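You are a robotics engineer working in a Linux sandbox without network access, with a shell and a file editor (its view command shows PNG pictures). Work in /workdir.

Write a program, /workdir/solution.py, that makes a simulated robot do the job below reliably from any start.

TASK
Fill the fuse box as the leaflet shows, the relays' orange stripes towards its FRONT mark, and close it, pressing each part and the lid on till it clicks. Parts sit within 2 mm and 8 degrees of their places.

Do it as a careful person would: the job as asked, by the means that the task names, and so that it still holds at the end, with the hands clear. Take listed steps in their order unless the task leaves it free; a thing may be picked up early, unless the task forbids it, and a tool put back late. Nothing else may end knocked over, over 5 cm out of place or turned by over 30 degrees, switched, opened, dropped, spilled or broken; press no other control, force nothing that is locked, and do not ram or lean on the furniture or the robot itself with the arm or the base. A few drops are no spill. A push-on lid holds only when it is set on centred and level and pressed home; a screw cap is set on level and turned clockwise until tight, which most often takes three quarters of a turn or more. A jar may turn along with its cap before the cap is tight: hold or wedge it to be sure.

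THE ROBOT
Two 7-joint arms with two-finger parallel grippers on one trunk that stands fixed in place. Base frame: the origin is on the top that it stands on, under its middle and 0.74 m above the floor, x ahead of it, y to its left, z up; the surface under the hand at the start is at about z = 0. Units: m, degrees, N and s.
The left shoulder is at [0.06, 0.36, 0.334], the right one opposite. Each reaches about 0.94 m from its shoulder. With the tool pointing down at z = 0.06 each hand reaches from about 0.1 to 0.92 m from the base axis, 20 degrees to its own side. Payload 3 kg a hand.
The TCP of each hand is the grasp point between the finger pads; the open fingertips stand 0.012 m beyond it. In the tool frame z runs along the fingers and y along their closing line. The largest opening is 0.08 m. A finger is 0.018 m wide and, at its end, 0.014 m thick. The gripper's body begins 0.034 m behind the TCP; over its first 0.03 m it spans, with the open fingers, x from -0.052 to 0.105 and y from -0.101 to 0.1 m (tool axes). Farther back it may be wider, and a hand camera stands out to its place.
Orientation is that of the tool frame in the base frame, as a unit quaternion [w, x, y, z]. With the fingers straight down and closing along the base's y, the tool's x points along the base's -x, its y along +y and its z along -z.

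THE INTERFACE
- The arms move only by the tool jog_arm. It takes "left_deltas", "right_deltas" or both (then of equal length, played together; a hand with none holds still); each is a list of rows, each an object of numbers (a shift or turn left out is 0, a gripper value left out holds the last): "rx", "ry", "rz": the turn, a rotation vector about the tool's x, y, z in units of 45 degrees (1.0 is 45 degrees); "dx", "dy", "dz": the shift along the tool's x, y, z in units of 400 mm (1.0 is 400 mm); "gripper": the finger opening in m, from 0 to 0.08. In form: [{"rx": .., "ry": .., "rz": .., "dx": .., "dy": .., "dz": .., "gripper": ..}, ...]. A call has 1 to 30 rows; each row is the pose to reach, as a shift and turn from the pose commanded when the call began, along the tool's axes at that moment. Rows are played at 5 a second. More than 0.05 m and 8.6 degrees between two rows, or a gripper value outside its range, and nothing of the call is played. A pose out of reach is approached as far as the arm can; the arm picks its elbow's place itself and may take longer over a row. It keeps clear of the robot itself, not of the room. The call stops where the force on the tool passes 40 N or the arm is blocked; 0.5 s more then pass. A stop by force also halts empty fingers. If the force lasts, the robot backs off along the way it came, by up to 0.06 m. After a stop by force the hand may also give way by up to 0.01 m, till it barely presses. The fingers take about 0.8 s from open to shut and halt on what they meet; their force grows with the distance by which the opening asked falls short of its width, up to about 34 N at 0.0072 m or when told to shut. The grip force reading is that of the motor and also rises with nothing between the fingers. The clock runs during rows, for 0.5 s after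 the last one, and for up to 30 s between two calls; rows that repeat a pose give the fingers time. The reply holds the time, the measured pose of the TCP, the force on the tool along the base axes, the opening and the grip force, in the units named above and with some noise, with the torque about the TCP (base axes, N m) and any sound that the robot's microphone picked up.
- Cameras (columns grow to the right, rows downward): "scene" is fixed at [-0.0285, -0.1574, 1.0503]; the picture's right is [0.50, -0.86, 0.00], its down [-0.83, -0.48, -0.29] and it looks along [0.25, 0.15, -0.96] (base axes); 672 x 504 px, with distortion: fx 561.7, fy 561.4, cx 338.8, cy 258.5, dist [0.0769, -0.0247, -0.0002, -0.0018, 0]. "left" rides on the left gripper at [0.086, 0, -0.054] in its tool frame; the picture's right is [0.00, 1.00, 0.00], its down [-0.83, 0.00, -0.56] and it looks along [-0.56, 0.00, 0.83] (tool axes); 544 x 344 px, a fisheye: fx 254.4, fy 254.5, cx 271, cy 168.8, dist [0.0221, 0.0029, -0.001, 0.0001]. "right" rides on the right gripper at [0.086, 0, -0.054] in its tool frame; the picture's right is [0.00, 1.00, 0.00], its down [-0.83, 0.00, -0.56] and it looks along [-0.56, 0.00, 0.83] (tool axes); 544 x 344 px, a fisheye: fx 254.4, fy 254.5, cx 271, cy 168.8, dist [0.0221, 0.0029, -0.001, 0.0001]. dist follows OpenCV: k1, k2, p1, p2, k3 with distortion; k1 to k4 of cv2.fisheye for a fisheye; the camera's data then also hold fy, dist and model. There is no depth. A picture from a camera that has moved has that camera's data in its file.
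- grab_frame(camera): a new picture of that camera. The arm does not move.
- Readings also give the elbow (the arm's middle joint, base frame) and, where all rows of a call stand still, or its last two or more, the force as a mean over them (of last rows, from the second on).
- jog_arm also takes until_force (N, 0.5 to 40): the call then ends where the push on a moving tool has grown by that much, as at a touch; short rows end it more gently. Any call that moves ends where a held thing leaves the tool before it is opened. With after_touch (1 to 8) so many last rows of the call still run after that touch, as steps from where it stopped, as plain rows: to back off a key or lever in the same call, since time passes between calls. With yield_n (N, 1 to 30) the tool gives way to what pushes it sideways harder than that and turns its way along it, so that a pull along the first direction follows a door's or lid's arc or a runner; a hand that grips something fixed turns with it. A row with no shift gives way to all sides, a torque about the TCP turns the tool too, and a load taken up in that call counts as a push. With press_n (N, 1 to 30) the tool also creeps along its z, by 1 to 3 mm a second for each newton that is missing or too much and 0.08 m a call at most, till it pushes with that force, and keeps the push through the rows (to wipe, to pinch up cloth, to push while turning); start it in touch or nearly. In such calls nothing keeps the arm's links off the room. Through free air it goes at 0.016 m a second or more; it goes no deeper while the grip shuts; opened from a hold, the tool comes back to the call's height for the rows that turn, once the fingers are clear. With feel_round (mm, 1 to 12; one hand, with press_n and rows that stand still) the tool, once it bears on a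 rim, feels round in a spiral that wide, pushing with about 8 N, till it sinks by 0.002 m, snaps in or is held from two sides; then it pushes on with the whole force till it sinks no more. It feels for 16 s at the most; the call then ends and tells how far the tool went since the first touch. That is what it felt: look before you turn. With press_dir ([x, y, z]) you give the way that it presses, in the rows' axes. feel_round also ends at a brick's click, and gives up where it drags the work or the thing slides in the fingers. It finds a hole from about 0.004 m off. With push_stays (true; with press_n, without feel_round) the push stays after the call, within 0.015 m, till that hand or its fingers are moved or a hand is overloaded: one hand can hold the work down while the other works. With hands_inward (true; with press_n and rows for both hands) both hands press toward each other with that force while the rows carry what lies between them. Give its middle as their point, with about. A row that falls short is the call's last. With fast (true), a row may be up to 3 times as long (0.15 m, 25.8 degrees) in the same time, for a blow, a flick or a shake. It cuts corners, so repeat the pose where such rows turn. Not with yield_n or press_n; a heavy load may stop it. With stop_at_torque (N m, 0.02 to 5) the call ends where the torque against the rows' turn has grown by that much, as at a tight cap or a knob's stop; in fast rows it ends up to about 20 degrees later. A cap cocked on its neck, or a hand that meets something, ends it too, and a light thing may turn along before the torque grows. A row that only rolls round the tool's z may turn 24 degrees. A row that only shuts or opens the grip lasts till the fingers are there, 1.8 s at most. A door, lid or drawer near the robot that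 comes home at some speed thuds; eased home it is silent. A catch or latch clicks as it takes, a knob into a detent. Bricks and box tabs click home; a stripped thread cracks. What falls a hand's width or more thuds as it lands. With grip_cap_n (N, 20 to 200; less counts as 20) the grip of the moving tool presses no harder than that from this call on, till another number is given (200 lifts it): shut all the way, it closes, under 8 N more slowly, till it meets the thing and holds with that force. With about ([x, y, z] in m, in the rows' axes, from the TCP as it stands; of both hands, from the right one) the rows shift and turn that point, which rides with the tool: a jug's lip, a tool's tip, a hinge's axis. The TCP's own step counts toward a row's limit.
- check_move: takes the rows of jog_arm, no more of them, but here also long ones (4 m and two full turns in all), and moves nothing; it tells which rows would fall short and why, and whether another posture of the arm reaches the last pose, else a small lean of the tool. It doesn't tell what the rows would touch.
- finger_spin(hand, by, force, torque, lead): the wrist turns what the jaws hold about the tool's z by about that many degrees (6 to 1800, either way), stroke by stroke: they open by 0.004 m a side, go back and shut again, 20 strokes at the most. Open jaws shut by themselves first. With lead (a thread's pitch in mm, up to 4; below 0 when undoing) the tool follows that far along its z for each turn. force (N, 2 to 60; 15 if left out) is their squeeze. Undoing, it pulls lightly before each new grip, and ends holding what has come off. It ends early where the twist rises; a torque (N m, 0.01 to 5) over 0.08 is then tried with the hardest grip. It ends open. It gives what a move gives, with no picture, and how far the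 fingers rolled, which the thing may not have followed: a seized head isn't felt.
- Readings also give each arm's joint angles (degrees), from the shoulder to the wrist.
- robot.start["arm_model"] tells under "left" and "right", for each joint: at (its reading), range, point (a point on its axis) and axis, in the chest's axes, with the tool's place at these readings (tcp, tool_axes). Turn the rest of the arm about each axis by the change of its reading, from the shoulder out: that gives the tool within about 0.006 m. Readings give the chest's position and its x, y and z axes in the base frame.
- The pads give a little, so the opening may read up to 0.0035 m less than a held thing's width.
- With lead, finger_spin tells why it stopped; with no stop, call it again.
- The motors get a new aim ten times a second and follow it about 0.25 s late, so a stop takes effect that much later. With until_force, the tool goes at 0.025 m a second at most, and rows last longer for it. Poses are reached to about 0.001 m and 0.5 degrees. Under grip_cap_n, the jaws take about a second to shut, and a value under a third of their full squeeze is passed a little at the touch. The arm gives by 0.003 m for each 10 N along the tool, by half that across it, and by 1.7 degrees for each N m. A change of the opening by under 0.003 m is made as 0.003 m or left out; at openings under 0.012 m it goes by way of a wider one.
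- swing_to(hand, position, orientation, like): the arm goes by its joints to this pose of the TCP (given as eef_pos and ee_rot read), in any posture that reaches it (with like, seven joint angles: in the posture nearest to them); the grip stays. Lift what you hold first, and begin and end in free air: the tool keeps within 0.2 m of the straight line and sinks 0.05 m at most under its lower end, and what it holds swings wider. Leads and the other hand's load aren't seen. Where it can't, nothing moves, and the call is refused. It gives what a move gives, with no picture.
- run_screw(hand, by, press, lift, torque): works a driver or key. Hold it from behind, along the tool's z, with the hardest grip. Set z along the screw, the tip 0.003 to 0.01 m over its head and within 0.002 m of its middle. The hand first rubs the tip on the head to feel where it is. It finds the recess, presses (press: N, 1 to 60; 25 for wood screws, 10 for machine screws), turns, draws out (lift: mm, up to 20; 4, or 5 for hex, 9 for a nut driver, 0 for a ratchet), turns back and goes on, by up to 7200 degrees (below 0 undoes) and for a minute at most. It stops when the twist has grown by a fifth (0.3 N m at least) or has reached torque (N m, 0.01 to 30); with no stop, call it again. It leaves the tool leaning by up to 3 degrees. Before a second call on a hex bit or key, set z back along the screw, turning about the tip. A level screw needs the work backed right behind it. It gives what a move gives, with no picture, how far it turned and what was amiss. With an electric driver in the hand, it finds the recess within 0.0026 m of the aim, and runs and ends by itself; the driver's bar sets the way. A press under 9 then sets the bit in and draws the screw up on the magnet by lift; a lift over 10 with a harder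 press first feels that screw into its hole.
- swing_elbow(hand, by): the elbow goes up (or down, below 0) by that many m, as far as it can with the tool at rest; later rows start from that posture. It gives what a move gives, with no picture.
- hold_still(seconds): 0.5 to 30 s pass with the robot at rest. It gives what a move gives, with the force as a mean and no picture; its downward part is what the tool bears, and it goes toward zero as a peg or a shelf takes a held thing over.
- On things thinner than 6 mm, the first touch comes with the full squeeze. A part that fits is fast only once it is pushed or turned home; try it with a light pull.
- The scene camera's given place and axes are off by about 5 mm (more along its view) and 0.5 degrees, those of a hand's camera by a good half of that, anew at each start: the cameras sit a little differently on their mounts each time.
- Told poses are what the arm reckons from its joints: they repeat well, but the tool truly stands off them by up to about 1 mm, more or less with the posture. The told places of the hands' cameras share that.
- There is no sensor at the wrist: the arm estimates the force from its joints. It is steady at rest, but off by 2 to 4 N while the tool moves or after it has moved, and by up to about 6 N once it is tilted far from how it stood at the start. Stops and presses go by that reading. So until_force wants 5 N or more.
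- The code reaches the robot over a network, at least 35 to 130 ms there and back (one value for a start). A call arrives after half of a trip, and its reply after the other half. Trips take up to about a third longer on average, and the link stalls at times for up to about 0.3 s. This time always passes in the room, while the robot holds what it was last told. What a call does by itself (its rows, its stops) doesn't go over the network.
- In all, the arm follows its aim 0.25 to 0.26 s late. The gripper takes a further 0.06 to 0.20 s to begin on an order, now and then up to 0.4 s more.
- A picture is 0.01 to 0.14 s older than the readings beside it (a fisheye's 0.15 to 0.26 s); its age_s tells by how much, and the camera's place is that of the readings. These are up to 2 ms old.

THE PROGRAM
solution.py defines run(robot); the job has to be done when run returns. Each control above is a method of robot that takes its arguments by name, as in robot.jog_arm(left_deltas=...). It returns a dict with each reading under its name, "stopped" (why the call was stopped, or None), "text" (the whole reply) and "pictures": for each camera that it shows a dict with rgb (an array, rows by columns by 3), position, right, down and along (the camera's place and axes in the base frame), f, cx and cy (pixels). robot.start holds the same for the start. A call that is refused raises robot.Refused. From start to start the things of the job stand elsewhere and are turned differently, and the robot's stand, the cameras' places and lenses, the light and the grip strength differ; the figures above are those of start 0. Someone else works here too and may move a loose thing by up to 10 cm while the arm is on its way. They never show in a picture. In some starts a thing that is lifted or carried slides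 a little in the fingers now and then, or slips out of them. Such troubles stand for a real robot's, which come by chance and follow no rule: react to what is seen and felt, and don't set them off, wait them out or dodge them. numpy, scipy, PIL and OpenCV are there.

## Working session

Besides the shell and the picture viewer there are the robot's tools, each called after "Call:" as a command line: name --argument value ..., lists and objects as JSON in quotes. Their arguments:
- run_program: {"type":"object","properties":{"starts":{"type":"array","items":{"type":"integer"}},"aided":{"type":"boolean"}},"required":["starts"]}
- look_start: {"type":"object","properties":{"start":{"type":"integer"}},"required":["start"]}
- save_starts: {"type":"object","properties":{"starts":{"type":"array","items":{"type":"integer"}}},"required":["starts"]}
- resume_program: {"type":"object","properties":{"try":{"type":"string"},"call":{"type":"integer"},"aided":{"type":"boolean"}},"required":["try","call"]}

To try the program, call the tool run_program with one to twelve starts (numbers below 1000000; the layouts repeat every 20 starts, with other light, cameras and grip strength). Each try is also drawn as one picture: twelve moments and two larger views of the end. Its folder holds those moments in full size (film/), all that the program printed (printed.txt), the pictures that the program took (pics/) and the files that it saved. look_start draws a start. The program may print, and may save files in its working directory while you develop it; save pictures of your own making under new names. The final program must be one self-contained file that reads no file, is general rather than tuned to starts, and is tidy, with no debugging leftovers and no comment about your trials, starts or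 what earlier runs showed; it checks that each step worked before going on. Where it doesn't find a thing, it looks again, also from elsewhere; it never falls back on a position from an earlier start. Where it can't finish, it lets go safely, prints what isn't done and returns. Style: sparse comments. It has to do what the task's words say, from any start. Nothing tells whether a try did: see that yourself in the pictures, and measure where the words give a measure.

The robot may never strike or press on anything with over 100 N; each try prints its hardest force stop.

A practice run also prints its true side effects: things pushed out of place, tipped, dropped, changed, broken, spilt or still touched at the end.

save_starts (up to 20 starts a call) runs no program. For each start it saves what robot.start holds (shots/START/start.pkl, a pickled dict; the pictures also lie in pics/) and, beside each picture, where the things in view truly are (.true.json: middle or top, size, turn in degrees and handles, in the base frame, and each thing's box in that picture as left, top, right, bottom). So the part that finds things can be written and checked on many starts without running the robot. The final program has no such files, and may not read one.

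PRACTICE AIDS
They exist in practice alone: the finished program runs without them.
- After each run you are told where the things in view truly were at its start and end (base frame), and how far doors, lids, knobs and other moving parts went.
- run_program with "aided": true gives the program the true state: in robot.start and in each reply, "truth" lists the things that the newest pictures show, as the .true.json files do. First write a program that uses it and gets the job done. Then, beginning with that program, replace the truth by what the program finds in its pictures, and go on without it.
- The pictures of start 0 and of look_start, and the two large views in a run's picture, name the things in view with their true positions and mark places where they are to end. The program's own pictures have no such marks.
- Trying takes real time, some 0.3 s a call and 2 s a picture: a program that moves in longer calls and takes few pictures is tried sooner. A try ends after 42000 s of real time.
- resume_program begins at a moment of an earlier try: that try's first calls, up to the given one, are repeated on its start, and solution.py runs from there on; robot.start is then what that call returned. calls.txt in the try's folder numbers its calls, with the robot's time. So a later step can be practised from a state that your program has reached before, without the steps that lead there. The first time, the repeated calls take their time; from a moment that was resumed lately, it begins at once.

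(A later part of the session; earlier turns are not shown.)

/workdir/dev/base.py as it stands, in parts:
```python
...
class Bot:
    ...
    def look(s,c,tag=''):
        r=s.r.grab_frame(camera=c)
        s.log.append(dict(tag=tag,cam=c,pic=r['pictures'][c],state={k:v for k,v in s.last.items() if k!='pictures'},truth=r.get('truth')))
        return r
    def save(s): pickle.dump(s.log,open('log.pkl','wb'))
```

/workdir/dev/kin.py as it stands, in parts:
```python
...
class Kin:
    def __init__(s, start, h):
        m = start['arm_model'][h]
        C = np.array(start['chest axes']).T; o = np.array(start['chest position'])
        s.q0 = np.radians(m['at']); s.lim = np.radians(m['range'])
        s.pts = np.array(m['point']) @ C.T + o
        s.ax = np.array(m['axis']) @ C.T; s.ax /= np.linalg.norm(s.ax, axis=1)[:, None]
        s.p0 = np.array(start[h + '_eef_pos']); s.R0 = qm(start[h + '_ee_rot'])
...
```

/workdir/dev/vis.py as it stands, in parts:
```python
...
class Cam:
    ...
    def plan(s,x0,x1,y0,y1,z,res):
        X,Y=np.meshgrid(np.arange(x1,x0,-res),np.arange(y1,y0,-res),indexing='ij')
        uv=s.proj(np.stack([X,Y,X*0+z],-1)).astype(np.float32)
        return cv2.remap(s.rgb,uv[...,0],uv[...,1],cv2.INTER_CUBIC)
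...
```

```bash
cd /workdir && cat > t.py <<'E'
from dev.edge import *
OFF={2:(-.05,.05),4:(.05,-.05),14:(.05,-.05),6:(.05,0),11:(.05,0),12:(.05,0),7:(.05,.05),16:(.05,.05),10:(.05,.1),18:(.05,.1),17:(0,-.05),19:(0,-.1)}
for i in list(range(22))+[23,39,1009]:
    s=pickle.load(open('shots/%d/start.pkl'%i,'rb'))
    print(i,OFF.get(i%20,(0,0)),s['left_eef_pos'],s['right_eef_pos'],np.round(s['left_joint angles']).astype(int),np.round(s['right_joint angles']).astype(int),s['chest position'])
ims=[]
for i in (0,2,10,19,4,7):
    s=pickle.load(open('shots/%d/start.pkl'%i,'rb'))
    row=[]
    for h in('left','right'):
        c=Cam(s['pictures'][h]); im=c.plan(0,.9,-.85,.85,0,.004)
        for y in np.arange(-.8,.81,.2): cv2.line(im,(int((.85-y)/.004),0),(int((.85-y)/.004),300),(255,0,255),1)
        for x in np.arange(.1,.9,.2): cv2.line(im,(0,int((.9-x)/.004)),(500,int((.9-x)/.004)),(255,0,255),1)
        cv2.putText(im,str(i),(4,16),0,.6,(255,255,0),2); row.append(im)
    ims.append(np.hstack(row))
save(np.vstack([np.hstack(ims[i:i+2]) for i in(0,2,4)]))
E
python t.py
```

```text
0 (0, 0) [0.5301, 0.1092, 0.3235] [0.5402, -0.3955, 0.3662] [ 20  -2   8 122   0  60  28] [ -4 -13   0 128   0  65  -4] [0.0, -0.0, 0.3339]
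1 (0, 0) [0.6335, 0.2027, 0.3018] [0.5638, -0.3912, 0.2767] [ 10  10   6 111  -1  60  16] [ -3  -4   0 131   0  52  -4] [0.0001, 0.0, 0.3339]
2 (-0.05, 0.05) [0.5322, 0.2837, 0.3009] [0.4514, -0.1785, 0.3066] [  6 -10   4 135   1  55   9] [ 64 -23 -38 142 -16  58  38] [0.0, -0.0, 0.3341]
3 (0, 0) [0.5501, 0.1144, 0.2741] [0.5064, -0.2659, 0.357] [ 23   4   4 123   0  53  27] [  6 -17   6 133   2  64  10] [-0.0, -0.0, 0.3339]
4 (0.05, -0.05) [0.691, 0.0451, 0.2898] [0.4629, -0.4464, 0.3005] [25 30  2 82 -1 68 27] [-12 -22   0 146   0  55 -12] [-0.0, 0.0, 0.334]
5 (0, 0) [0.5052, 0.1185, 0.3659] [0.6016, -0.331, 0.3142] [ 22  -8   6 123   1  65  28] [  4   0   0 121   0  59   3] [-0.0, 0.0, 0.3339]
6 (0.05, 0) [0.611, 0.1546, 0.272] [0.5402, -0.3548, 0.3311] [ 16  10   5 114  -1  55  21] [  0 -11   0 132   0  60   0] [0.0001, 0.0, 0.334]
7 (0.05, 0.05) [0.6349, 0.2679, 0.2696] [0.5002, -0.2172, 0.3302] [  5  10   5 116  -1  55  10] [ 11 -14   7 135   2  60  16] [-0.0001, -0.0001, 0.3338]
8 (0, 0) [0.5458, 0.1248, 0.2663] [0.6095, -0.3395, 0.3553] [ 23   3   3 125   0  52  26] [  1  -1   1 116   0  65   2] [-0.0, -0.0001, 0.334]
9 (0, 0) [0.6047, 0.132, 0.2906] [0.4297, -0.3242, 0.3505] [ 19  10   4 113  -1  58  23] [  1 -32   4 147   2  65   3] [0.0001, -0.0002, 0.334]
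10 (0.05, 0.1) [0.5057, 0.257, 0.3621] [0.5582, -0.1586, 0.3645] [  6 -17   7 132   2  64  11] [ 18  -3   4 117   0  66  22] [-0.0, 0.0, 0.3339]
11 (0.05, 0) [0.6624, 0.1647, 0.3263] [0.4756, -0.2997, 0.3527] [ 13  15   5 100  -2  66  19] [  3 -23   4 140   2  64   7] [0.0, -0.0, 0.3339]
12 (0.05, 0) [0.6336, 0.1575, 0.3204] [0.5286, -0.3449, 0.3294] [ 14  11   6 106  -1  63  20] [  2 -13   0 134   0  59   2] [0.0, 0.0, 0.3339]
13 (0, 0) [0.5908, 0.1832, 0.3518] [0.4384, -0.2804, 0.3286] [ 14   1   5 114   0  65  18] [  5 -28   6 148   3  61   9] [-0.0002, -0.0002, 0.3341]
14 (0.05, -0.05) [0.6377, 0.1407, 0.2618] [0.4019, -0.3545, 0.3654] [ 14  16   8 108  -2  56  22] [  2 -39  -1 150  -1  69   2] [-0.0, 0.0, 0.3339]
15 (0, 0) [0.6244, 0.1383, 0.3479] [0.5034, -0.2457, 0.2808] [ 17  10   5 104  -1  66  22] [  8 -12   6 140   2  52  13] [0.0001, 0.0, 0.334]
16 (0.05, 0.05) [0.5613, 0.3246, 0.3157] [0.5999, -0.1899, 0.3196] [  0  -7   4 129   0  58   4] [ 12   4   5 116   0  60  18] [0.0001, 0.0001, 0.334]
17 (0, -0.05) [0.555, 0.0747, 0.2645] [0.4634, -0.4722, 0.3412] [ 30   8   0 119   0  53  30] [-16 -23   0 141   0  62 -16] [0.0001, 0.0001, 0.3339]
18 (0.05, 0.1) [0.5255, 0.355, 0.2766] [0.6691, -0.1598, 0.3584] [  0 -10   1 139   0  51   0] [15 16  3 94 -1 70 19] [0.0001, 0.0, 0.3339]
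19 (0, -0.1) [0.4851, -0.0068, 0.3369] [0.3999, -0.5068, 0.3466] [ 35   2   6 115   0  63  41] [-24 -32   0 148   0  64 -24] [0.0, -0.0001, 0.3342]
20 (0, 0) [0.6012, 0.183, 0.3089] [0.5327, -0.265, 0.3676] [ 13   5   6 116  -1  59  18] [  6 -13   5 127   1  65  10] [0.0002, 0.0001, 0.3339]
21 (0, 0) [0.5335, 0.1378, 0.3365] [0.5758, -0.3478, 0.2726] [ 18  -4   7 123   1  61  25] [  1  -1   0 130   0  52   1] [0.0001, -0.0001, 0.3341]
23 (0, 0) [0.5749, 0.2055, 0.2671] [0.5437, -0.3273, 0.3186] [ 12   3   5 126   0  52  17] [  0 -10   4 132   1  58   3] [0.0001, -0.0002, 0.3339]
39 (0, -0.1) [0.4854, -0.0044, 0.3251] [0.471, -0.4982, 0.3379] [ 34   2   6 116   0  61  41] [-19 -20   1 139   0  61 -19] [-0.0001, 0.0, 0.3339]
1009 (0, 0) [0.5535, 0.1767, 0.2878] [0.5417, -0.2707, 0.3394] [ 16  -1   4 126   0  54  20] [  5 -10   5 129   1  61  10] [0.0002, 0.0001, 0.334]
```

View /workdir/v.png

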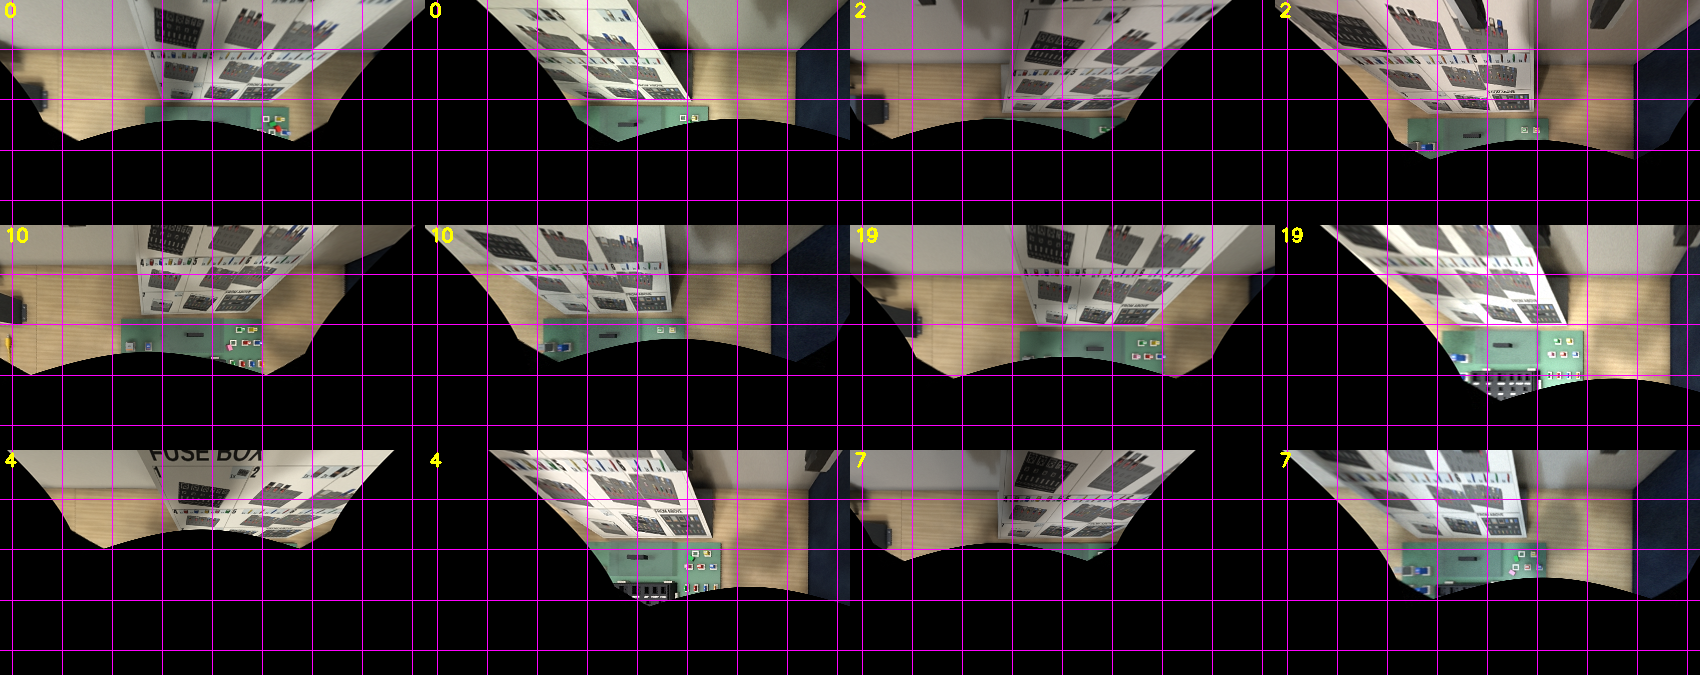

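```bash
mkdir -p /workdir/src && cd /workdir && cat > src/a_kit.py <<'E'
"""Fill the fuse box as its leaflet shows and close it. Lengths are in mm."""
import itertools
from dataclasses import dataclass, field

import cv2
import numpy as np
from scipy.optimize import least_squares
from scipy.spatial.transform import Rotation


class Setback(Exception):
    """A step did not work and has to be tried again."""


# ---------------------------------------------------------------- geometry

X, Y, Z = np.eye(3)


def turn(axis, degrees):
    return Rotation.from_rotvec(np.multiply(axis, degrees), degrees=True).as_matrix()


def turn_of(matrix):
    return Rotation.from_matrix(matrix).as_rotvec(degrees=True)


def norm(v):
    return np.linalg.norm(v, axis=-1)


def grid(*axes):
    return np.stack(np.meshgrid(*axes, indexing="ij"), -1).astype(float)


class Pose:
    def __init__(self, p=(0, 0, 0), R=np.eye(3)):
        self.p, self.R = np.array(p, float), R

    def __matmul__(self, other):
        if isinstance(other, Pose):
            return Pose(self @ other.p, self.R @ other.R)
        return np.asarray(other) @ self.R.T + self.p

    def __add__(self, shift):
        return Pose(self.p + shift, self.R)

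    @property
    def inv(self):
        return Pose(-self.p @ self.R, self.R.T)

    def nudged(self, v):
        """Shifted and turned by six numbers in its own axes."""
        return self @ Pose(v[:3], turn(v[3:6], 1))

    def towards(self, other, share):
        spin = turn(turn_of(self.R.T @ other.R), share)
        return Pose(self.p + share * (other.p - self.p), self.R @ spin)

    def gap(self, other):
        return norm(other.p - self.p), norm(turn_of(self.R.T @ other.R))


class Solid:
    """A cuboid."""

    def __init__(self, pose, size):
        self.pose, self.half = pose, np.array(size, float) / 2

    @classmethod
    def between(cls, low, high):
        return cls(Pose(np.add(low, high) / 2), np.abs(np.subtract(high, low)))

    @classmethod
    def standing(cls, x, y, length, width, foot, top):
        return cls(Pose((x, y, (foot + top) / 2)), (length, width, top - foot))

    def placed(self, frame):
        return Solid(frame @ self.pose, 2 * self.half)

    def corners(self):
        return self.pose @ (grid(*[(-1, 1)] * 3).reshape(-1, 3) * self.half)

    def skin(self, spacing):
        counts = np.ceil(2 * self.half / spacing).astype(int) + 1
        unit = grid(*[np.linspace(-1, 1, n) for n in counts]).reshape(-1, 3)
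        return self.pose @ (unit[np.abs(unit).max(1) == 1] * self.half)

    def distance(self, points):
        out = np.abs(self.pose.inv @ points) - self.half
        return norm(np.maximum(out, 0)) + np.minimum(out.max(-1), 0)

    def entry(self, origin, rays):
        """How far each ray runs before it enters; inf where it misses."""
        start, way = self.pose.inv @ origin, rays @ self.pose.R + 1e-12
        a, b = (-self.half - start) / way, (self.half - start) / way
        near, far = np.minimum(a, b).max(-1), np.maximum(a, b).min(-1)
        return np.where((near < far) & (near > 0), near, np.inf)


def first_hit(solids, origin, rays):
    return np.min([s.entry(origin, rays) for s in solids] + [np.full(rays.shape[:-1], np.inf)], 0)


def clearance(solids, points):
    low, high = points.min(0) - 20, points.max(0) + 20
    near = [s for s in solids
            if np.all(np.abs(s.pose.p - (low + high) / 2)
                      < (high - low) / 2 + np.abs(s.pose.R) @ s.half)]
    return min([s.distance(points).min() for s in near] + [20])


# ---------------------------------------------------------------- the kit
# Kit frame: origin on the table under the box's middle, FRONT towards -x.

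BOARD_TOP, BOX_TOP = 12, 50
BOX_SIZE = (121, 216)
LABEL_ROWS = (
    (18.8, (86.1, 42.2, -2.0, -37.6, -66.0, -93.9), (11, 9.5, 14.5, 9, 14, 11)),
    (-17.3, (86.5, 43.5, 0.6, -42.9, -86.0), (10, 10, 10, 10, 10)),
    (-57.3, (94.5, 67.5, 40.9, 13.7, -13.5, -40.2, -67.9, -94.5), (10, 10, 7.5, 10, 10, 10, 11, 10)),
)
LABELS = np.array([(x, y, BOX_TOP) for x, ys, _ in LABEL_ROWS for y in ys])
LABEL_REACH = np.concatenate([row[2] for row in LABEL_ROWS])

BOARD = Solid.standing(79, -6.5, 313, 537, 0, BOARD_TOP)
BOX = [Solid.standing(0, 0, 129, 223, BOARD_TOP, 43.5), Solid.standing(0, 0, *BOX_SIZE, 43.5, BOX_TOP)]
HOLDERS = ([Solid.standing(x, 235, 37, 37, BOARD_TOP, 24.5) for x in (-28, 42, 112)]
           + [Solid.standing(x, 168, 29, 26.5, BOARD_TOP, 24.5) for x in (-28, 42, 112)]
           + [Solid.standing(x, y, 22.5, 24.5, BOARD_TOP, 17)
              for x, y in ((127, -160), (127, -205), (127, -250), (177, -182), (177, -228))]
           + [Solid.standing(x, y, 28, 14, BOARD_TOP, 20.3)
              for x in (-28, 47) for y in (-152, -188, -224, -260)])
LEAFLET = Solid(Pose((240, 0, 0), turn(Y, 30.5)) @ Pose((10, 0, 155)), (20, 430, 320))
ROOM = [Solid.between((-500, -900, -200), (500, 900, 0)),
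        Solid.between((430, -900, 0), (630, 900, 900)),
        Solid.between((-500, -815, 0), (500, -615, 900)), LEAFLET]
E
cat > src/b_view.py <<'E'


# ---------------------------------------------------------------- hands and cameras

DOWN = np.diag([-1.0, 1.0, -1.0])
TIP = 12.9
CAMERA = Pose((86, 0, -54.6), turn(Y, -34.24) @ turn(Z, 90))
PALM = [Solid.between((-33, -101, -140), (33, 101, -34)),
        Solid.between((-53, -32, -140), (106, 32, -34))]


def fingers(opening):
    inner = opening / 2
    return [Solid.between((-width, side * (inner + near), low), (width, side * (inner + far), high))
            for side in (-1, 1)
            for width, near, far, low, high in ((9, 0, 14, -8, TIP), (10.5, 3, 24, -20, -8),
                                                (10.5, 12, 34, -34, -20))]


class View:
    """A fisheye picture with the pose of the hand that took it."""

    def __init__(self, picture, tool, mount, opening):
        self.rgb, self.opening = picture["rgb"], opening
        self.focal = np.array([picture["f"], picture["fy"]])
        self.middle = np.array([picture["cx"], picture["cy"]])
        self.warp = np.r_[picture["dist"][::-1], 1]
        self.size = np.array(self.rgb.shape[1::-1])
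        self.grey = self.rgb.astype(np.float32).mean(-1)
        self.set_pose(tool, mount)

    def set_pose(self, tool, mount):
        self.tool, self.pose = tool, tool @ mount
        self.hand = [s.placed(tool) for s in fingers(self.opening) + PALM[:1]]

    def project(self, points, pose=None):
        q = (pose or self.pose).inv @ points
        radius = norm(q[..., :2]) + 1e-9
        angle = np.arctan2(radius, q[..., 2])
        scale = angle * np.polyval(self.warp, angle ** 2) / radius
        return q[..., :2] * scale[..., None] * self.focal + self.middle

    def rays(self, pixels):
        flat = (pixels - self.middle) / self.focal
        angle = bent = norm(flat) + 1e-9
        for _ in range(5):
            angle = bent / np.polyval(self.warp, angle ** 2)
        return np.concatenate([flat * (np.sin(angle) / bent)[..., None],
                               np.cos(angle)[..., None]], -1) @ self.pose.R.T

    def covers(self, pixels):
        inside = np.all((pixels > 3) & (pixels < self.size - 4), -1)
        return inside & (norm((pixels - self.middle) / self.focal) < 1.04)

    def sees(self, points, solids=()):
        rays = points - self.pose.p
        free = first_hit(self.hand + list(solids), self.pose.p, rays / norm(rays)[..., None])
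        return self.covers(self.project(points)) & (free > norm(rays) - 1)


def sample(image, pixels):
    flat = pixels.reshape(len(pixels), -1, 2).astype(np.float32)
    values = cv2.remap(image, flat[..., 0], flat[..., 1], cv2.INTER_LINEAR)
    return values.reshape(pixels.shape[:-1] + image.shape[2:])


# ---------------------------------------------------------------- finding the box

def find_box(view):
    """Rough pose of the kit: a dark rectangle with the white labels on it."""
    step = 1.5
    plan = grid(np.arange(0, 620, step), np.arange(-400, 400, step), [BOX_TOP])[:, :, 0]
    seen = view.sees(plan)
    image = np.log(sample(view.grey, view.project(plan)) + 10)
    image = np.where(seen, image - np.median(image[seen]), 0).astype(np.float32)
    cells = grid(*[np.arange(-96, 97) * step] * 2)
    outside = (np.abs(cells) - np.divide(BOX_SIZE, 2)).max(-1)
    text = np.any([np.all(np.abs(cells - label[:2]) < (3.5, reach - 1), -1)
                   for label, reach in zip(LABELS, LABEL_REACH)], 0)
    blank, around = (outside < 0) & ~text, (outside > 8) & (outside < 20)
    pattern = (text / text.sum() + 0.5 * around / around.sum()
               - 1.5 * blank / blank.sum()).astype(np.float32)

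    def match(yaw):
        turned = cv2.warpAffine(pattern, cv2.getRotationMatrix2D((96, 96), yaw, 1), pattern.shape)
        score = cv2.filter2D(image, -1, turned, borderType=cv2.BORDER_CONSTANT)
        return score.max(), yaw, plan.reshape(-1, 3)[score.argmax()] * (1, 1, 0)

    rough = max(map(match, range(-180, 180, 5)), key=lambda m: m[0])[1]
    _, yaw, place = max(map(match, rough + np.arange(-3, 3.1, 0.5)), key=lambda m: m[0])
    return Pose(place, turn(Z, yaw))


def read_labels(view, kit, solids=()):
    """Indices and pixel centres of the socket labels that are in plain sight."""
    found = []
    for index, (centre, reach) in enumerate(zip(LABELS, LABEL_REACH)):
        patch = grid(np.linspace(-6.3, 6.3, 43), np.linspace(-reach - 0.6, reach + 0.6, 75), [0])[:, :, 0]
        if not view.sees(kit @ (centre + patch[::21, ::37]), solids).all():
            continue
        for _ in range(5):
            grey = sample(view.grey, view.project(kit @ (centre + patch)))
            dark, bright = np.percentile(grey, (35, 98))
            ink = np.clip(grey - dark - 0.15 * (bright - dark), 0, None) + 1e-6
            peak = cv2.dilate(cv2.GaussianBlur(grey, (0, 0), 1).max(0)[None], np.ones((1, 17)))
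            ink /= np.maximum(cv2.GaussianBlur(peak, (0, 0), 5) - dark, 10)
            centre = centre + np.tensordot(ink, patch, 2) / ink.sum()
        if bright > dark + 25 and np.percentile(grey[[0, -1]], 95) < dark + 0.35 * (bright - dark):
            found.append((index, view.project(kit @ centre)))
    return np.array([f[0] for f in found], int), np.reshape([f[1] for f in found], (-1, 2))


def fit_labels(view, kit, solids=(), leeway=(3, 3, 0.3, 0.05, 0.05, 1)):
    """The kit's pose as this one view has it, and how many labels agree."""
    start, move = kit, np.zeros(6)
    for _ in range(3):
        index, pixels = read_labels(view, kit, solids)

        def misses(v):
            off = view.project(start.nudged(v) @ LABELS[index]) - pixels
            return np.r_[off.ravel() / 0.2, v / leeway]

        move = least_squares(misses, move, loss="soft_l1").x
        kit = start.nudged(move)
    return kit, int(np.sum(norm(view.project(kit @ LABELS[index]) - pixels) < 0.8))


def fit_mount(views, kit, mount):
    """Camera mount and kit pose from several views of the labels; the kit's height is known."""
    loose = (8, 8, 8, 2, 2, 1)
    readings = []
    for view in views:
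        seen, count = fit_labels(view, kit, leeway=loose)
        if count >= 8:
            index, pixels = read_labels(view, seen)
            good = norm(view.project(seen @ LABELS[index]) - pixels) < 0.8
            readings.append((view, index[good], pixels[good]))
    if len(readings) < 3:
        raise Setback("too few views show the box's labels")

    def unpack(v):
        return kit.nudged([v[0], v[1], 0, 0, 0, v[2]]), mount.nudged(v[3:9])

    def misses(v):
        box, camera = unpack(v)
        out = [v[3:6] / 5, v[6:9] / 0.6]
        for (view, index, pixels), slop in zip(readings, v[9:].reshape(-1, 6)):
            off = view.project(box @ LABELS[index], view.tool.nudged(slop) @ camera) - pixels
            out += [off.ravel() / 0.15, slop[:3] / 0.3, slop[3:] / 0.05]
        return np.concatenate(out)

    return unpack(least_squares(misses, np.zeros(9 + 6 * len(readings))).x)
E
cat > src/d_arm.py <<'E'


# ---------------------------------------------------------------- the arms

class Chain:
    """Kinematics of one arm, for many poses at once."""
    REST = np.radians([0, -10, 0, 135, 0, 55, 0])
    MARGIN = np.radians([[25, 20, 25, 45, 25, 45, 35], [25, 20, 25, 16, 25, 25, 35]])

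    def __init__(self, start, side):
        model = start["arm_model"][side]
        chest = Pose(np.multiply(start["chest position"], 1000), np.transpose(start["chest axes"]))
        self.zero, self.limits = np.radians(model["at"]), np.radians(model["range"]).T
        self.points = chest @ np.multiply(model["point"], 1000)
        self.axes = np.array(model["axis"]) @ chest.R.T
        self.tool = told_pose(start, side)

    def forward(self, q):
        R, t = np.tile(np.eye(3), (len(q), 1, 1)), np.zeros((len(q), 3))
        points, axes = [], []
        for point, axis, angle in zip(self.points, self.axes, (q - self.zero).T):
            points.append(R @ point + t)
            axes.append(R @ axis)
            R = R @ Rotation.from_rotvec(angle[:, None] * axis).as_matrix()
            t = points[-1] - R @ point
        return R @ self.tool.p + t, R @ self.tool.R, np.stack(points, 1), np.stack(axes, 1)

    def crowding(self, q):
        low, high = self.limits[0] + self.MARGIN[0], self.limits[1] - self.MARGIN[1]
        return np.minimum(q - low, 0) / self.MARGIN[0] + np.maximum(q - high, 0) / self.MARGIN[1]

    def solve(self, poses):
        """Elbow-up joint angles for each pose and their strain, inf where out of reach."""
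        p, R = np.array([g.p for g in poses]), np.array([g.R for g in poses])
        q = np.tile(self.REST, (len(poses), 1))
        q[:, 0] = np.arctan2(*(p - 200 * R[:, :, 2] - self.points[0]).T[1::-1])
        left = self.forward(q)[1].transpose(0, 2, 1) @ R
        q[:, 6] += np.arctan2(left[:, 1, 0] - left[:, 0, 1], left[:, 0, 0] + left[:, 1, 1])
        roll = self.limits[:, 6].mean()
        for count in range(45):
            at, facing, points, axes = self.forward(q)
            spin = Rotation.from_matrix(R @ facing.transpose(0, 2, 1)).as_rotvec()
            error = np.c_[p - at, 300 * spin][..., None]
            J = np.concatenate([np.cross(axes, at[:, None] - points), 300 * axes], 2)
            inverse = J @ np.linalg.inv(J.transpose(0, 2, 1) @ J + 100 * np.eye(6))
            ease = (-0.25 * self.crowding(q) - 0.3 * q * (0, 0, 1, 0, 0.2, 0, 0))[..., None] * (count < 38)
            step = (ease + inverse @ (error - J.transpose(0, 2, 1) @ ease))[..., 0]
            q += step / np.maximum(np.abs(step).max(1, keepdims=True) / 0.35, 1)
            q[:, :6] = np.clip(q[:, :6], *self.limits[:, :6])
            q[:, 6] = (q[:, 6] - roll + np.pi) % (2 * np.pi) + roll - np.pi
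        crowding = np.abs(self.crowding(q))
        strain = (crowding ** 2).sum(1) + 0.3 * q[:, 2] ** 2
        return q, np.where((norm(error[..., 0]) < 1) & (crowding.max(1) < 0.8), strain, np.inf)


def told_pose(reading, side):
    w, *xyz = reading[side + "_ee_rot"]
    return Pose(np.multiply(reading[side + "_eef_pos"], 1000), Rotation.from_quat([*xyz, w]).as_matrix())


class Link:
    """The robot with its newest readings and the clicks heard so far."""

    def __init__(self, robot):
        self.robot, self.reading, self.clicks = robot, robot.start, 0

    def call(self, name, **arguments):
        try:
            reply = getattr(self.robot, name)(**arguments)
        except self.robot.Refused as refusal:
            raise Setback(f"{name} was refused: {refusal}") from None
        if "left_eef_pos" in reply:
            self.reading = reply
        heard = [line for line in reply["text"].splitlines() if line.startswith("heard")]
        self.clicks += any("snap" in line or "click" in line for line in heard)
        return reply


class Arm:
    """One arm. Its poses are in the common frame: the told pose plus a calibrated bias."""

    def __init__(self, link, side):
        self.link, self.side = link, side
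        self.chain = Chain(link.reading, side)
        self.bias, self.mount = np.zeros(3), CAMERA
        self.aim = self.pose
        self.home = Pose((430, self.chain.points[0, 1], 520), DOWN)

    def read(self, name):
        return np.array(self.link.reading[f"{self.side}_{name}"])

    @property
    def pose(self):
        return told_pose(self.link.reading, self.side) + self.bias

    @property
    def opening(self):
        return 1000 * float(self.read("gripper_width"))

    @property
    def force(self):
        return self.read("wrist_force")

    def shift_bias(self, shift):
        self.bias, self.aim = self.bias + shift, self.aim + shift

    def rows(self, poses, grip=None):
        rows = []
        for pose in poses:
            step = self.aim.inv @ pose
            values = np.r_[step.p / 400, turn_of(step.R) / 45].tolist()
            rows.append(dict(zip(("dx", "dy", "dz", "rx", "ry", "rz"), values)))
            if grip is not None:
                rows[-1]["gripper"] = float(np.clip(grip, 0, 80)) / 1000
        return rows

    def play(self, poses, grip=None, **options):
        """Play one row for each pose; tells whether the call was stopped."""
        reply = self.link.call("jog_arm", **{self.side + "_deltas": self.rows(poses, grip)}, **options)
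        off, skew = self.pose.gap(poses[-1])
        adrift = (off > 2.2 or skew > 1.2) and norm(self.force) < 5
        self.aim = self.pose if reply["stopped"] or adrift else poses[-1]
        return bool(reply["stopped"])

    def line(self, goal, pace, start=None):
        start = start or self.aim
        length, angle = start.gap(goal)
        count = int(max(length / pace, angle / 7)) + 1
        shares = np.linspace(0, 1, count + 1)[1:]
        if length > 40 or angle > 15:
            shares = np.r_[0.3 / count, np.linspace(0, 1, count + 2)[1:-1], 1 - 0.2 / count, 1]
        return [start.towards(goal, share) for share in shares]

    def move(self, goal, pace=35, grip=None):
        """Go straight through free air."""
        poses = self.line(goal, pace) + [goal]
        for first in range(0, len(poses), 30):
            if self.play(poses[first:first + 30], grip):
                raise Setback(f"the {self.side} hand was stopped on its way")
        off, skew = self.pose.gap(goal)
        if off > 4 or skew > 2:
            raise Setback(f"the {self.side} hand fell short")

    def swing(self, goal, q):
        x, y, z, w = Rotation.from_matrix(goal.R).as_quat().tolist()
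        self.link.call("swing_to", hand=self.side, position=((goal.p - self.bias) / 1000).tolist(),
                       orientation=[w, x, y, z], like=np.degrees(q).tolist())
        self.aim = goal if self.pose.gap(goal)[0] < 2.2 else self.pose
        self.move(goal)

    def reaches(self, goal):
        rows = self.rows([self.aim.towards(goal, share) for share in (0.5, 1)])
        return "fall short" not in self.link.call("check_move", **{self.side + "_deltas": rows})["text"]

    def grip(self, opening):
        self.play([self.aim] * 3, opening)

    def settle(self, goal, within=0.25):
        """Come to a pose exactly. Always arriving along the fingers makes the joints' friction repeat."""
        command = goal
        for _ in range(4):
            back = command @ Pose(-3 * Z)
            self.play(self.line(back, 15) + [back, back.towards(command, 0.5), command, command])
            error = self.pose.inv @ goal
            if norm(error.p[:2]) < within and norm(turn_of(error.R)) < 0.3:
                break
            command = self.aim @ error
        if self.pose.gap(goal)[0] > 2:
            raise Setback(f"the {self.side} hand does not settle")

    def touch(self, goal, force=5):
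        """Creep towards a pose; tells whether something was met."""
        return self.play(self.line(goal, max(1.5, self.aim.gap(goal)[0] / 25)), until_force=force)

    def look(self):
        picture = self.link.call("grab_frame", camera=self.side)["pictures"][self.side]
        axes = Rotation.from_matrix(np.transpose([picture[k] for k in ("right", "down", "along")]))
        return View(picture, Pose(self.pose.p, axes.as_matrix() @ CAMERA.R.T), self.mount, self.opening)
E
cat > t.py <<'E'
exec(open('src/a_kit.py').read()+open('src/b_view.py').read()+open('src/d_arm.py').read())
import pickle,time
np.set_printoptions(precision=2,suppress=True,linewidth=200)
print(CAMERA.R)
def mk(l,mount=CAMERA):
    p=l['pic']; h=l['cam']; axes=Rotation.from_matrix(np.transpose([p[k] for k in ("right", "down", "along")]))
    return View(p,Pose(told_pose(l['state'],h).p,axes.as_matrix()@CAMERA.R.T),mount,l['state'][h+'_gripper_width']*1000)
L=pickle.load(open('runs/006_start0/log.pkl','rb'))
V=[mk(l) for l in L]
t=time.time(); kit=find_box(V[15]); print(kit.p,turn_of(kit.R),time.time()-t)
k2,n=fit_labels(V[15],kit,leeway=(8,8,8,2,2,1)); print(k2.p,turn_of(k2.R),n,time.time()-t)
M={}
for h,idx in(('right',range(16)),('right',(0,2,6,7,12)),('left',range(25,30))):
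    t=time.time(); k,m=fit_mount([V[i] for i in idx],kit,CAMERA); d=CAMERA.inv@m; print(h,k.p,turn_of(k.R),m.p,turn_of(d.R),time.time()-t); M.setdefault(h,m)
pickle.dump({h:(m.p,m.R) for h,m in M.items()},open('dev/m0.pkl','wb'))
ims=[]
def draw(v,solids):
    im=cv2.resize(v.rgb,None,fx=1.5,fy=1.5)
    for s in solids:
        c=s.corners()
        for i in range(8):
            for b in(1,2,4):
                if not i&b:
                    uv=(v.project(np.linspace(c[i],c[i|b],12))+.5)*1.5-.5; cv2.polylines(im,[np.round(uv*8).astype(np.int32)],False,(255,0,255),1,cv2.LINE_AA,3)
    return im[::-1,::-1]
v=mk(L[16],M['right']); ims.append(draw(v,v.hand+[s.placed(Pose((255.4,-9.7,0))) for s in HOLDERS+BOX]))
L8=pickle.load(open('runs/008_start0/log.pkl','rb')); v=mk(L8[17],M['right']); ims.append(draw(v,v.hand))
L7=pickle.load(open('runs/007_start8/log.pkl','rb')); print([(l['tag'],l['cam']) for l in L7])
for i in (0,len(L7)-1):
    l=L7[i]; v=mk(l); o='left' if l['cam']=='right' else 'right'
    ims.append(draw(v,[s.placed(told_pose(l['state'],o)) for s in fingers(l['state'][o+'_gripper_width']*1000)+PALM]))
cv2.imwrite('v.png',np.vstack([np.hstack(ims[:2]),np.hstack(ims[2:])])[...,::-1])
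s=pickle.load(open('shots/0/start.pkl','rb'))
for h in('left','right'):
    c=Chain(s,h); t=time.time()
    P=[Pose((x,y,40),turn(Z,a)@DOWN) for x,y in((227,-270),(302,-162),(218,-100),(218,84),(432,-238),(227,225)) for a in(0,90,180,270)]
    q,st=c.solve(P); print(h,time.time()-t); print(st.reshape(-1,4)); print(np.degrees(q[::4]).round())
E
python t.py
```

```text
[[ 0.   -0.83 -0.56]
 [ 1.    0.    0.  ]
 [ 0.   -0.56  0.83]]
[253.5 -10.    0. ] [0. 0. 0.] 0.9085640907287598
[254.59  -9.05   3.88] [-0.04 -0.78 -0.29] 15 1.0439400672912598
right [255.36  -9.62   0.  ] [0.   0.   0.06] [ 81.74  -0.4  -51.84] [ 0.51  0.06 -0.36] 2.7582311630249023
right [255.36  -9.74   0.  ] [0.   0.   0.03] [ 81.54  -0.45 -51.92] [ 0.62  0.06 -0.33] 0.7677826881408691
left [255.67 -10.55   0.  ] [ 0.    0.   -0.44] [ 82.65   0.39 -47.19] [-0.04 -0.1   0.01] 0.8113861083984375
[('', 'left'), ('', 'right'), ('', 'scene'), ('', 'left'), ('', 'right'), ('', 'left'), ('', 'right'), ('', 'scene'), ('', 'left'), ('', 'right'), ('', 'left'), ('', 'right'), ('', 'left'), ('', 'right'), ('', 'scene')]Traceback (most recent call last):
  File "/workdir/t.py", line 30, in <module>
    l=L7[i]; v=mk(l); o='left' if l['cam']=='right' else 'right'
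               ~~^^^
  File "/workdir/t.py", line 7, in mk
    return View(p,Pose(told_pose(l['state'],h).p,axes.as_matrix()@CAMERA.R.T),mount,l['state'][h+'_gripper_width']*1000)
                       ~~~~~~~~~^^^^^^^^^^^^^^
  File "<string>", line 346, in told_pose
KeyError: 'scene_ee_rot'
```

View /workdir/v.png

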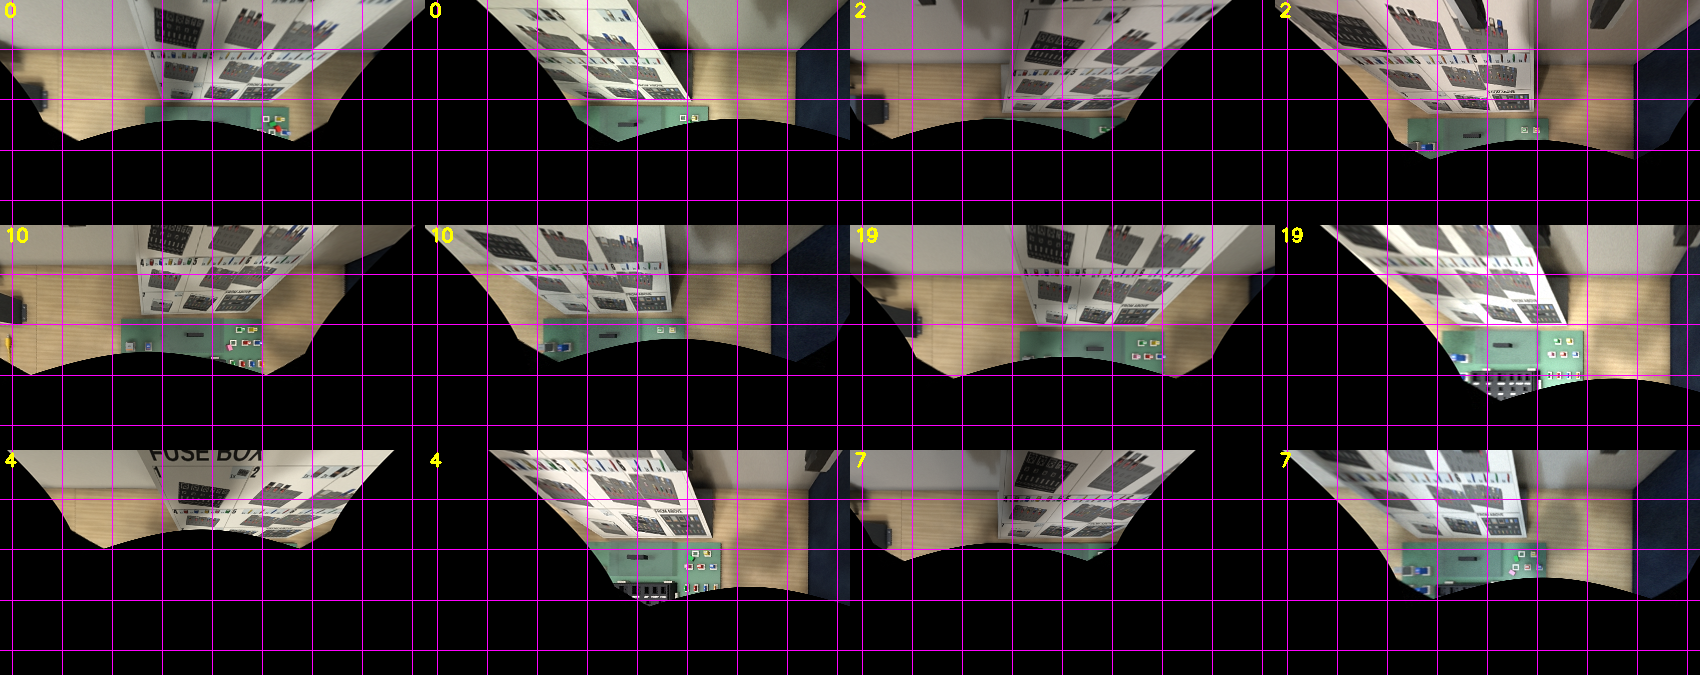

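```bash
cd /workdir && sed -i 's/for i in (0,len(L7)-1):/for i in (0,9):/' t.py && python t.py | tail -30
```

```text
right [255.36  -9.62   0.  ] [0.   0.   0.06] [ 81.74  -0.4  -51.84] [ 0.51  0.06 -0.36] 2.8104631900787354
right [255.36  -9.74   0.  ] [0.   0.   0.03] [ 81.54  -0.45 -51.92] [ 0.62  0.06 -0.33] 0.7768480777740479
left [255.67 -10.55   0.  ] [ 0.    0.   -0.44] [ 82.65   0.39 -47.19] [-0.04 -0.1   0.01] 0.8375630378723145
[('', 'left'), ('', 'right'), ('', 'scene'), ('', 'left'), ('', 'right'), ('', 'left'), ('', 'right'), ('', 'scene'), ('', 'left'), ('', 'right'), ('', 'left'), ('', 'right'), ('', 'left'), ('', 'right'), ('', 'scene')]
left 0.01401376724243164
[[ inf  inf  inf  inf]
 [1.45 1.97 1.45 1.45]
 [1.15 1.71 1.15 1.15]
 [0.44 1.14 0.44 1.07]
 [0.    inf 0.    inf]
 [0.65 0.65  inf 0.65]]
[[-46. -99.  94.  96.  99.  87.  37.]
 [-45. -94.  99. 114.  97.  84.  21.]
 [-27. -88. 102. 131.  97.  79.  21.]
 [ 55.  11.   2. 168. -12.   1.  69.]
 [ 57.  50.   1.  87.  -1.  43.  59.]
 [ 66.  10.  -3. 170. 103.   1. -41.]]
right 0.013119697570800781
[[ inf  inf  inf  inf]
 [0.54 0.54 0.54 0.43]
 [0.68 0.67 0.68 0.47]
 [0.   0.   0.   0.15]
 [0.01 0.01 0.01 0.1 ]
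 [0.   0.   0.   0.15]]
[[ 28. -99.   0. 174.   0.  80.  28.]
 [ 39.  10.   0. 169.   0.   1.  39.]
 [ 59.  10.   0. 170.   0.  -0.  59.]
 [ 70.  23.  -0. 141.  -0.  16.  70.]
 [ 18.  16.   0. 156.   0.   8.  18.]
 [ 74.  37.  -0. 113.  -0.  30.  74.]]
```

View /workdir/v.png

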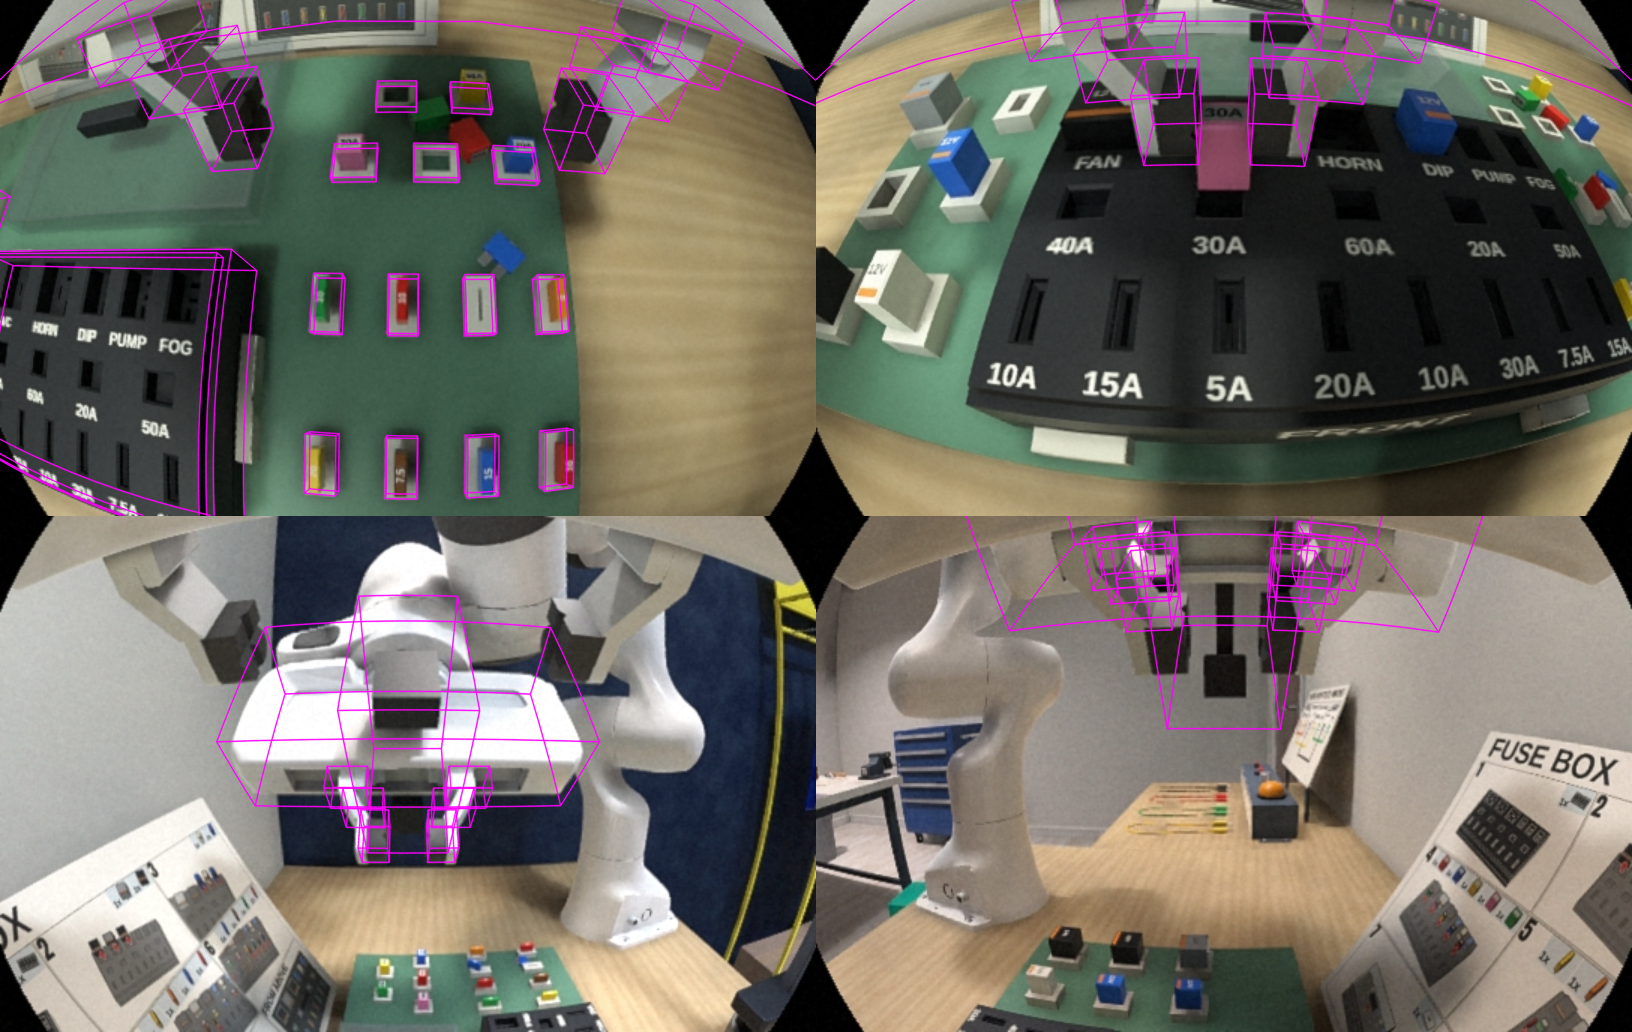

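```bash
cd /workdir && python - <<'E'
s=open('src/d_arm.py').read()
s=s.replace("""        q[:, 0] = np.arctan2(*(p - 200 * R[:, :, 2] - self.points[0]).T[1::-1])
        left = self.forward(q)[1].transpose(0, 2, 1) @ R
        q[:, 6] += np.arctan2(left[:, 1, 0] - left[:, 0, 1], left[:, 0, 0] + left[:, 1, 1])
""","""        wrist = p - 200 * R[:, :, 2] - self.points[0]
        q[:, 0] = np.arctan2(wrist[:, 1], wrist[:, 0]) * self.axes[0, 2]
        rest = self.forward(q)[1].transpose(0, 2, 1) @ R
        q[:, 6] = (np.arctan2(rest[:, 1, 0] - rest[:, 0, 1], rest[:, 0, 0] + rest[:, 1, 1])
                   * (self.axes[6] @ self.tool.R[:, 2]))
""")
open('src/d_arm.py','w').write(s)
E
cat > t.py <<'E'
exec(open('src/a_kit.py').read()+open('src/b_view.py').read()+open('src/d_arm.py').read())
import pickle,time
np.set_printoptions(precision=2,suppress=True,linewidth=200)
s=pickle.load(open('shots/0/start.pkl','rb'))
print(s['arm_model']['left']['range'],s['arm_model']['left']['axis'])
for h in('left','right'):
    c=Chain(s,h); t=time.time()
    pts=((227,-270),(227,-370),(177,-220),(302,-162),(218,-100),(218,84),(168,50),(432,-238),(482,-290),(227,225),(417,325),(430,360 if h=='left' else -360))
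    P=[Pose((x,y,40),turn(Z,a)@DOWN) for x,y in pts for a in(0,90,180,270)]
    q,st=c.solve(P); print(h,time.time()-t)
    for p,a,b in zip(pts,st.reshape(-1,4),np.degrees(q).round().reshape(-1,4,7)): print(p,a,b[0],b[:,6])
E
python t.py
```

```text
[[-164.0, 164.0], [-99.0, 99.0], [-164.0, 164.0], [6.0, 174.0], [-164.0, 164.0], [-33.0, 179.0], [-209.0, 119.0]] [[0.0, 0.0, -1.0], [0.3505, 0.9366, 0.0], [0.033, -0.0124, -0.9994], [0.4704, 0.8824, 0.0046], [-0.7631, 0.4042, 0.5043], [0.4684, 0.8835, 0.0007], [-0.002, 0.0003, 1.0]]
left 0.01766800880432129
(227, -270) [0.   0.16 0.   0.  ] [ 75.  42.   0. 102.   0.  35.  75.] [  75. -187. -105.  -15.]
(227, -370) [0.   0.18 0.   0.  ] [77. 59.  0. 71.  0. 50. 77.] [  77. -189. -103.  -13.]
(177, -220) [0.   0.09 0.   0.  ] [ 79.  35.   0. 117.   0.  28.  79.] [  79. -184. -101.  -11.]
(302, -162) [0.   0.29 0.   0.  ] [ 65.  33.   0. 120.   0.  27.  65.] [  65. -192. -115.  -25.]
(218, -100) [0.   0.15 0.   0.  ] [ 71.  24.   0. 138.   0.  17.  71.] [  71. -187. -109.  -19.]
(218, 84) [0.46 0.35 0.46 0.46] [ 60.  11.   0. 168.   0.   1.  60.] [  60. -183. -120.  -30.]
(168, 50) [0.32 0.28 0.33 0.33] [ 71.  11.   0. 166.   0.   2.  71.] [  71. -180. -109.  -19.]
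(432, -238) [0.   0.62 0.   0.  ] [58. 50.  0. 87.  0. 43. 58.] [  58. -201. -122.  -32.]
(482, -290) [ 0. inf  0.  0.] [57. 65.  0. 58.  0. 56. 57.] [  57. -207. -123.  -33.]
(227, 225) [ inf 0.65  inf  inf] [ 39.  -1.   0. 174.  -0.  -6.  39.] [  39.   49. -141.  -51.]
(417, 325) [0.07 0.07 0.07 0.07] [  6.  14.   0. 161.   0.   5.   6.] [   6.   87. -174.  -84.]
(430, 360) [0.02 0.03 0.03 0.02] [  0.  14.   0. 159.   0.   6.  -0.] [  -0.   86. -176.  -90.]
right 0.017045259475708008
(227, -270) [inf inf inf inf] [ 28. -99.   0. 174.   0.  80.  28.] [  28.  -62. -152.   26.]
(227, -370) [inf inf inf inf] [ -3. -99.  -0. 174.  -0.  85.  -3.] [  -3.  -93. -187.   88.]
(177, -220) [inf inf inf inf] [ 50. -99.  -0. 174.   0.  82.  50.] [  50.  -40. -130.  108.]
(302, -162) [0.54 0.54 0.54 0.43] [ 39.  10.   0. 169.   0.   1.  39.] [  39.  -51. -141.   97.]
(218, -100) [0.68 0.67 0.68 0.47] [ 59.  10.   0. 170.   0.  -0.  59.] [  59.  -31. -121. -181.]
(218, 84) [0.   0.   0.   0.15] [ 70.  23.  -0. 141.  -0.  16.  70.] [  70.  -20. -109. -187.]
(168, 50) [0.   0.   0.   0.08] [ 75.  19.  -0. 150.  -0.  11.  75.] [  75.  -15. -105. -183.]
(432, -238) [0.01 0.01 0.01 0.1 ] [ 18.  16.   0. 156.   0.   8.  18.] [  18.  -72. -162.   94.]
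(482, -290) [0.   0.   0.   0.05] [  9.  19.   0. 149.   0.  12.   9.] [   9.  -81. -171.   91.]
(227, 225) [0.   0.   0.   0.15] [ 74.  37.  -0. 113.  -0.  30.  74.] [  74.  -16. -106. -187.]
(417, 325) [0.   0.   0.   0.64] [62. 64. -0. 60. -0. 56. 63.] [  63.  -27. -117. -202.]
(430, -360) [0.02 0.02 0.03 0.03] [ -0.  14.   0. 159.   0.   6.   0.] [   0.  -90. -176.   86.]
```

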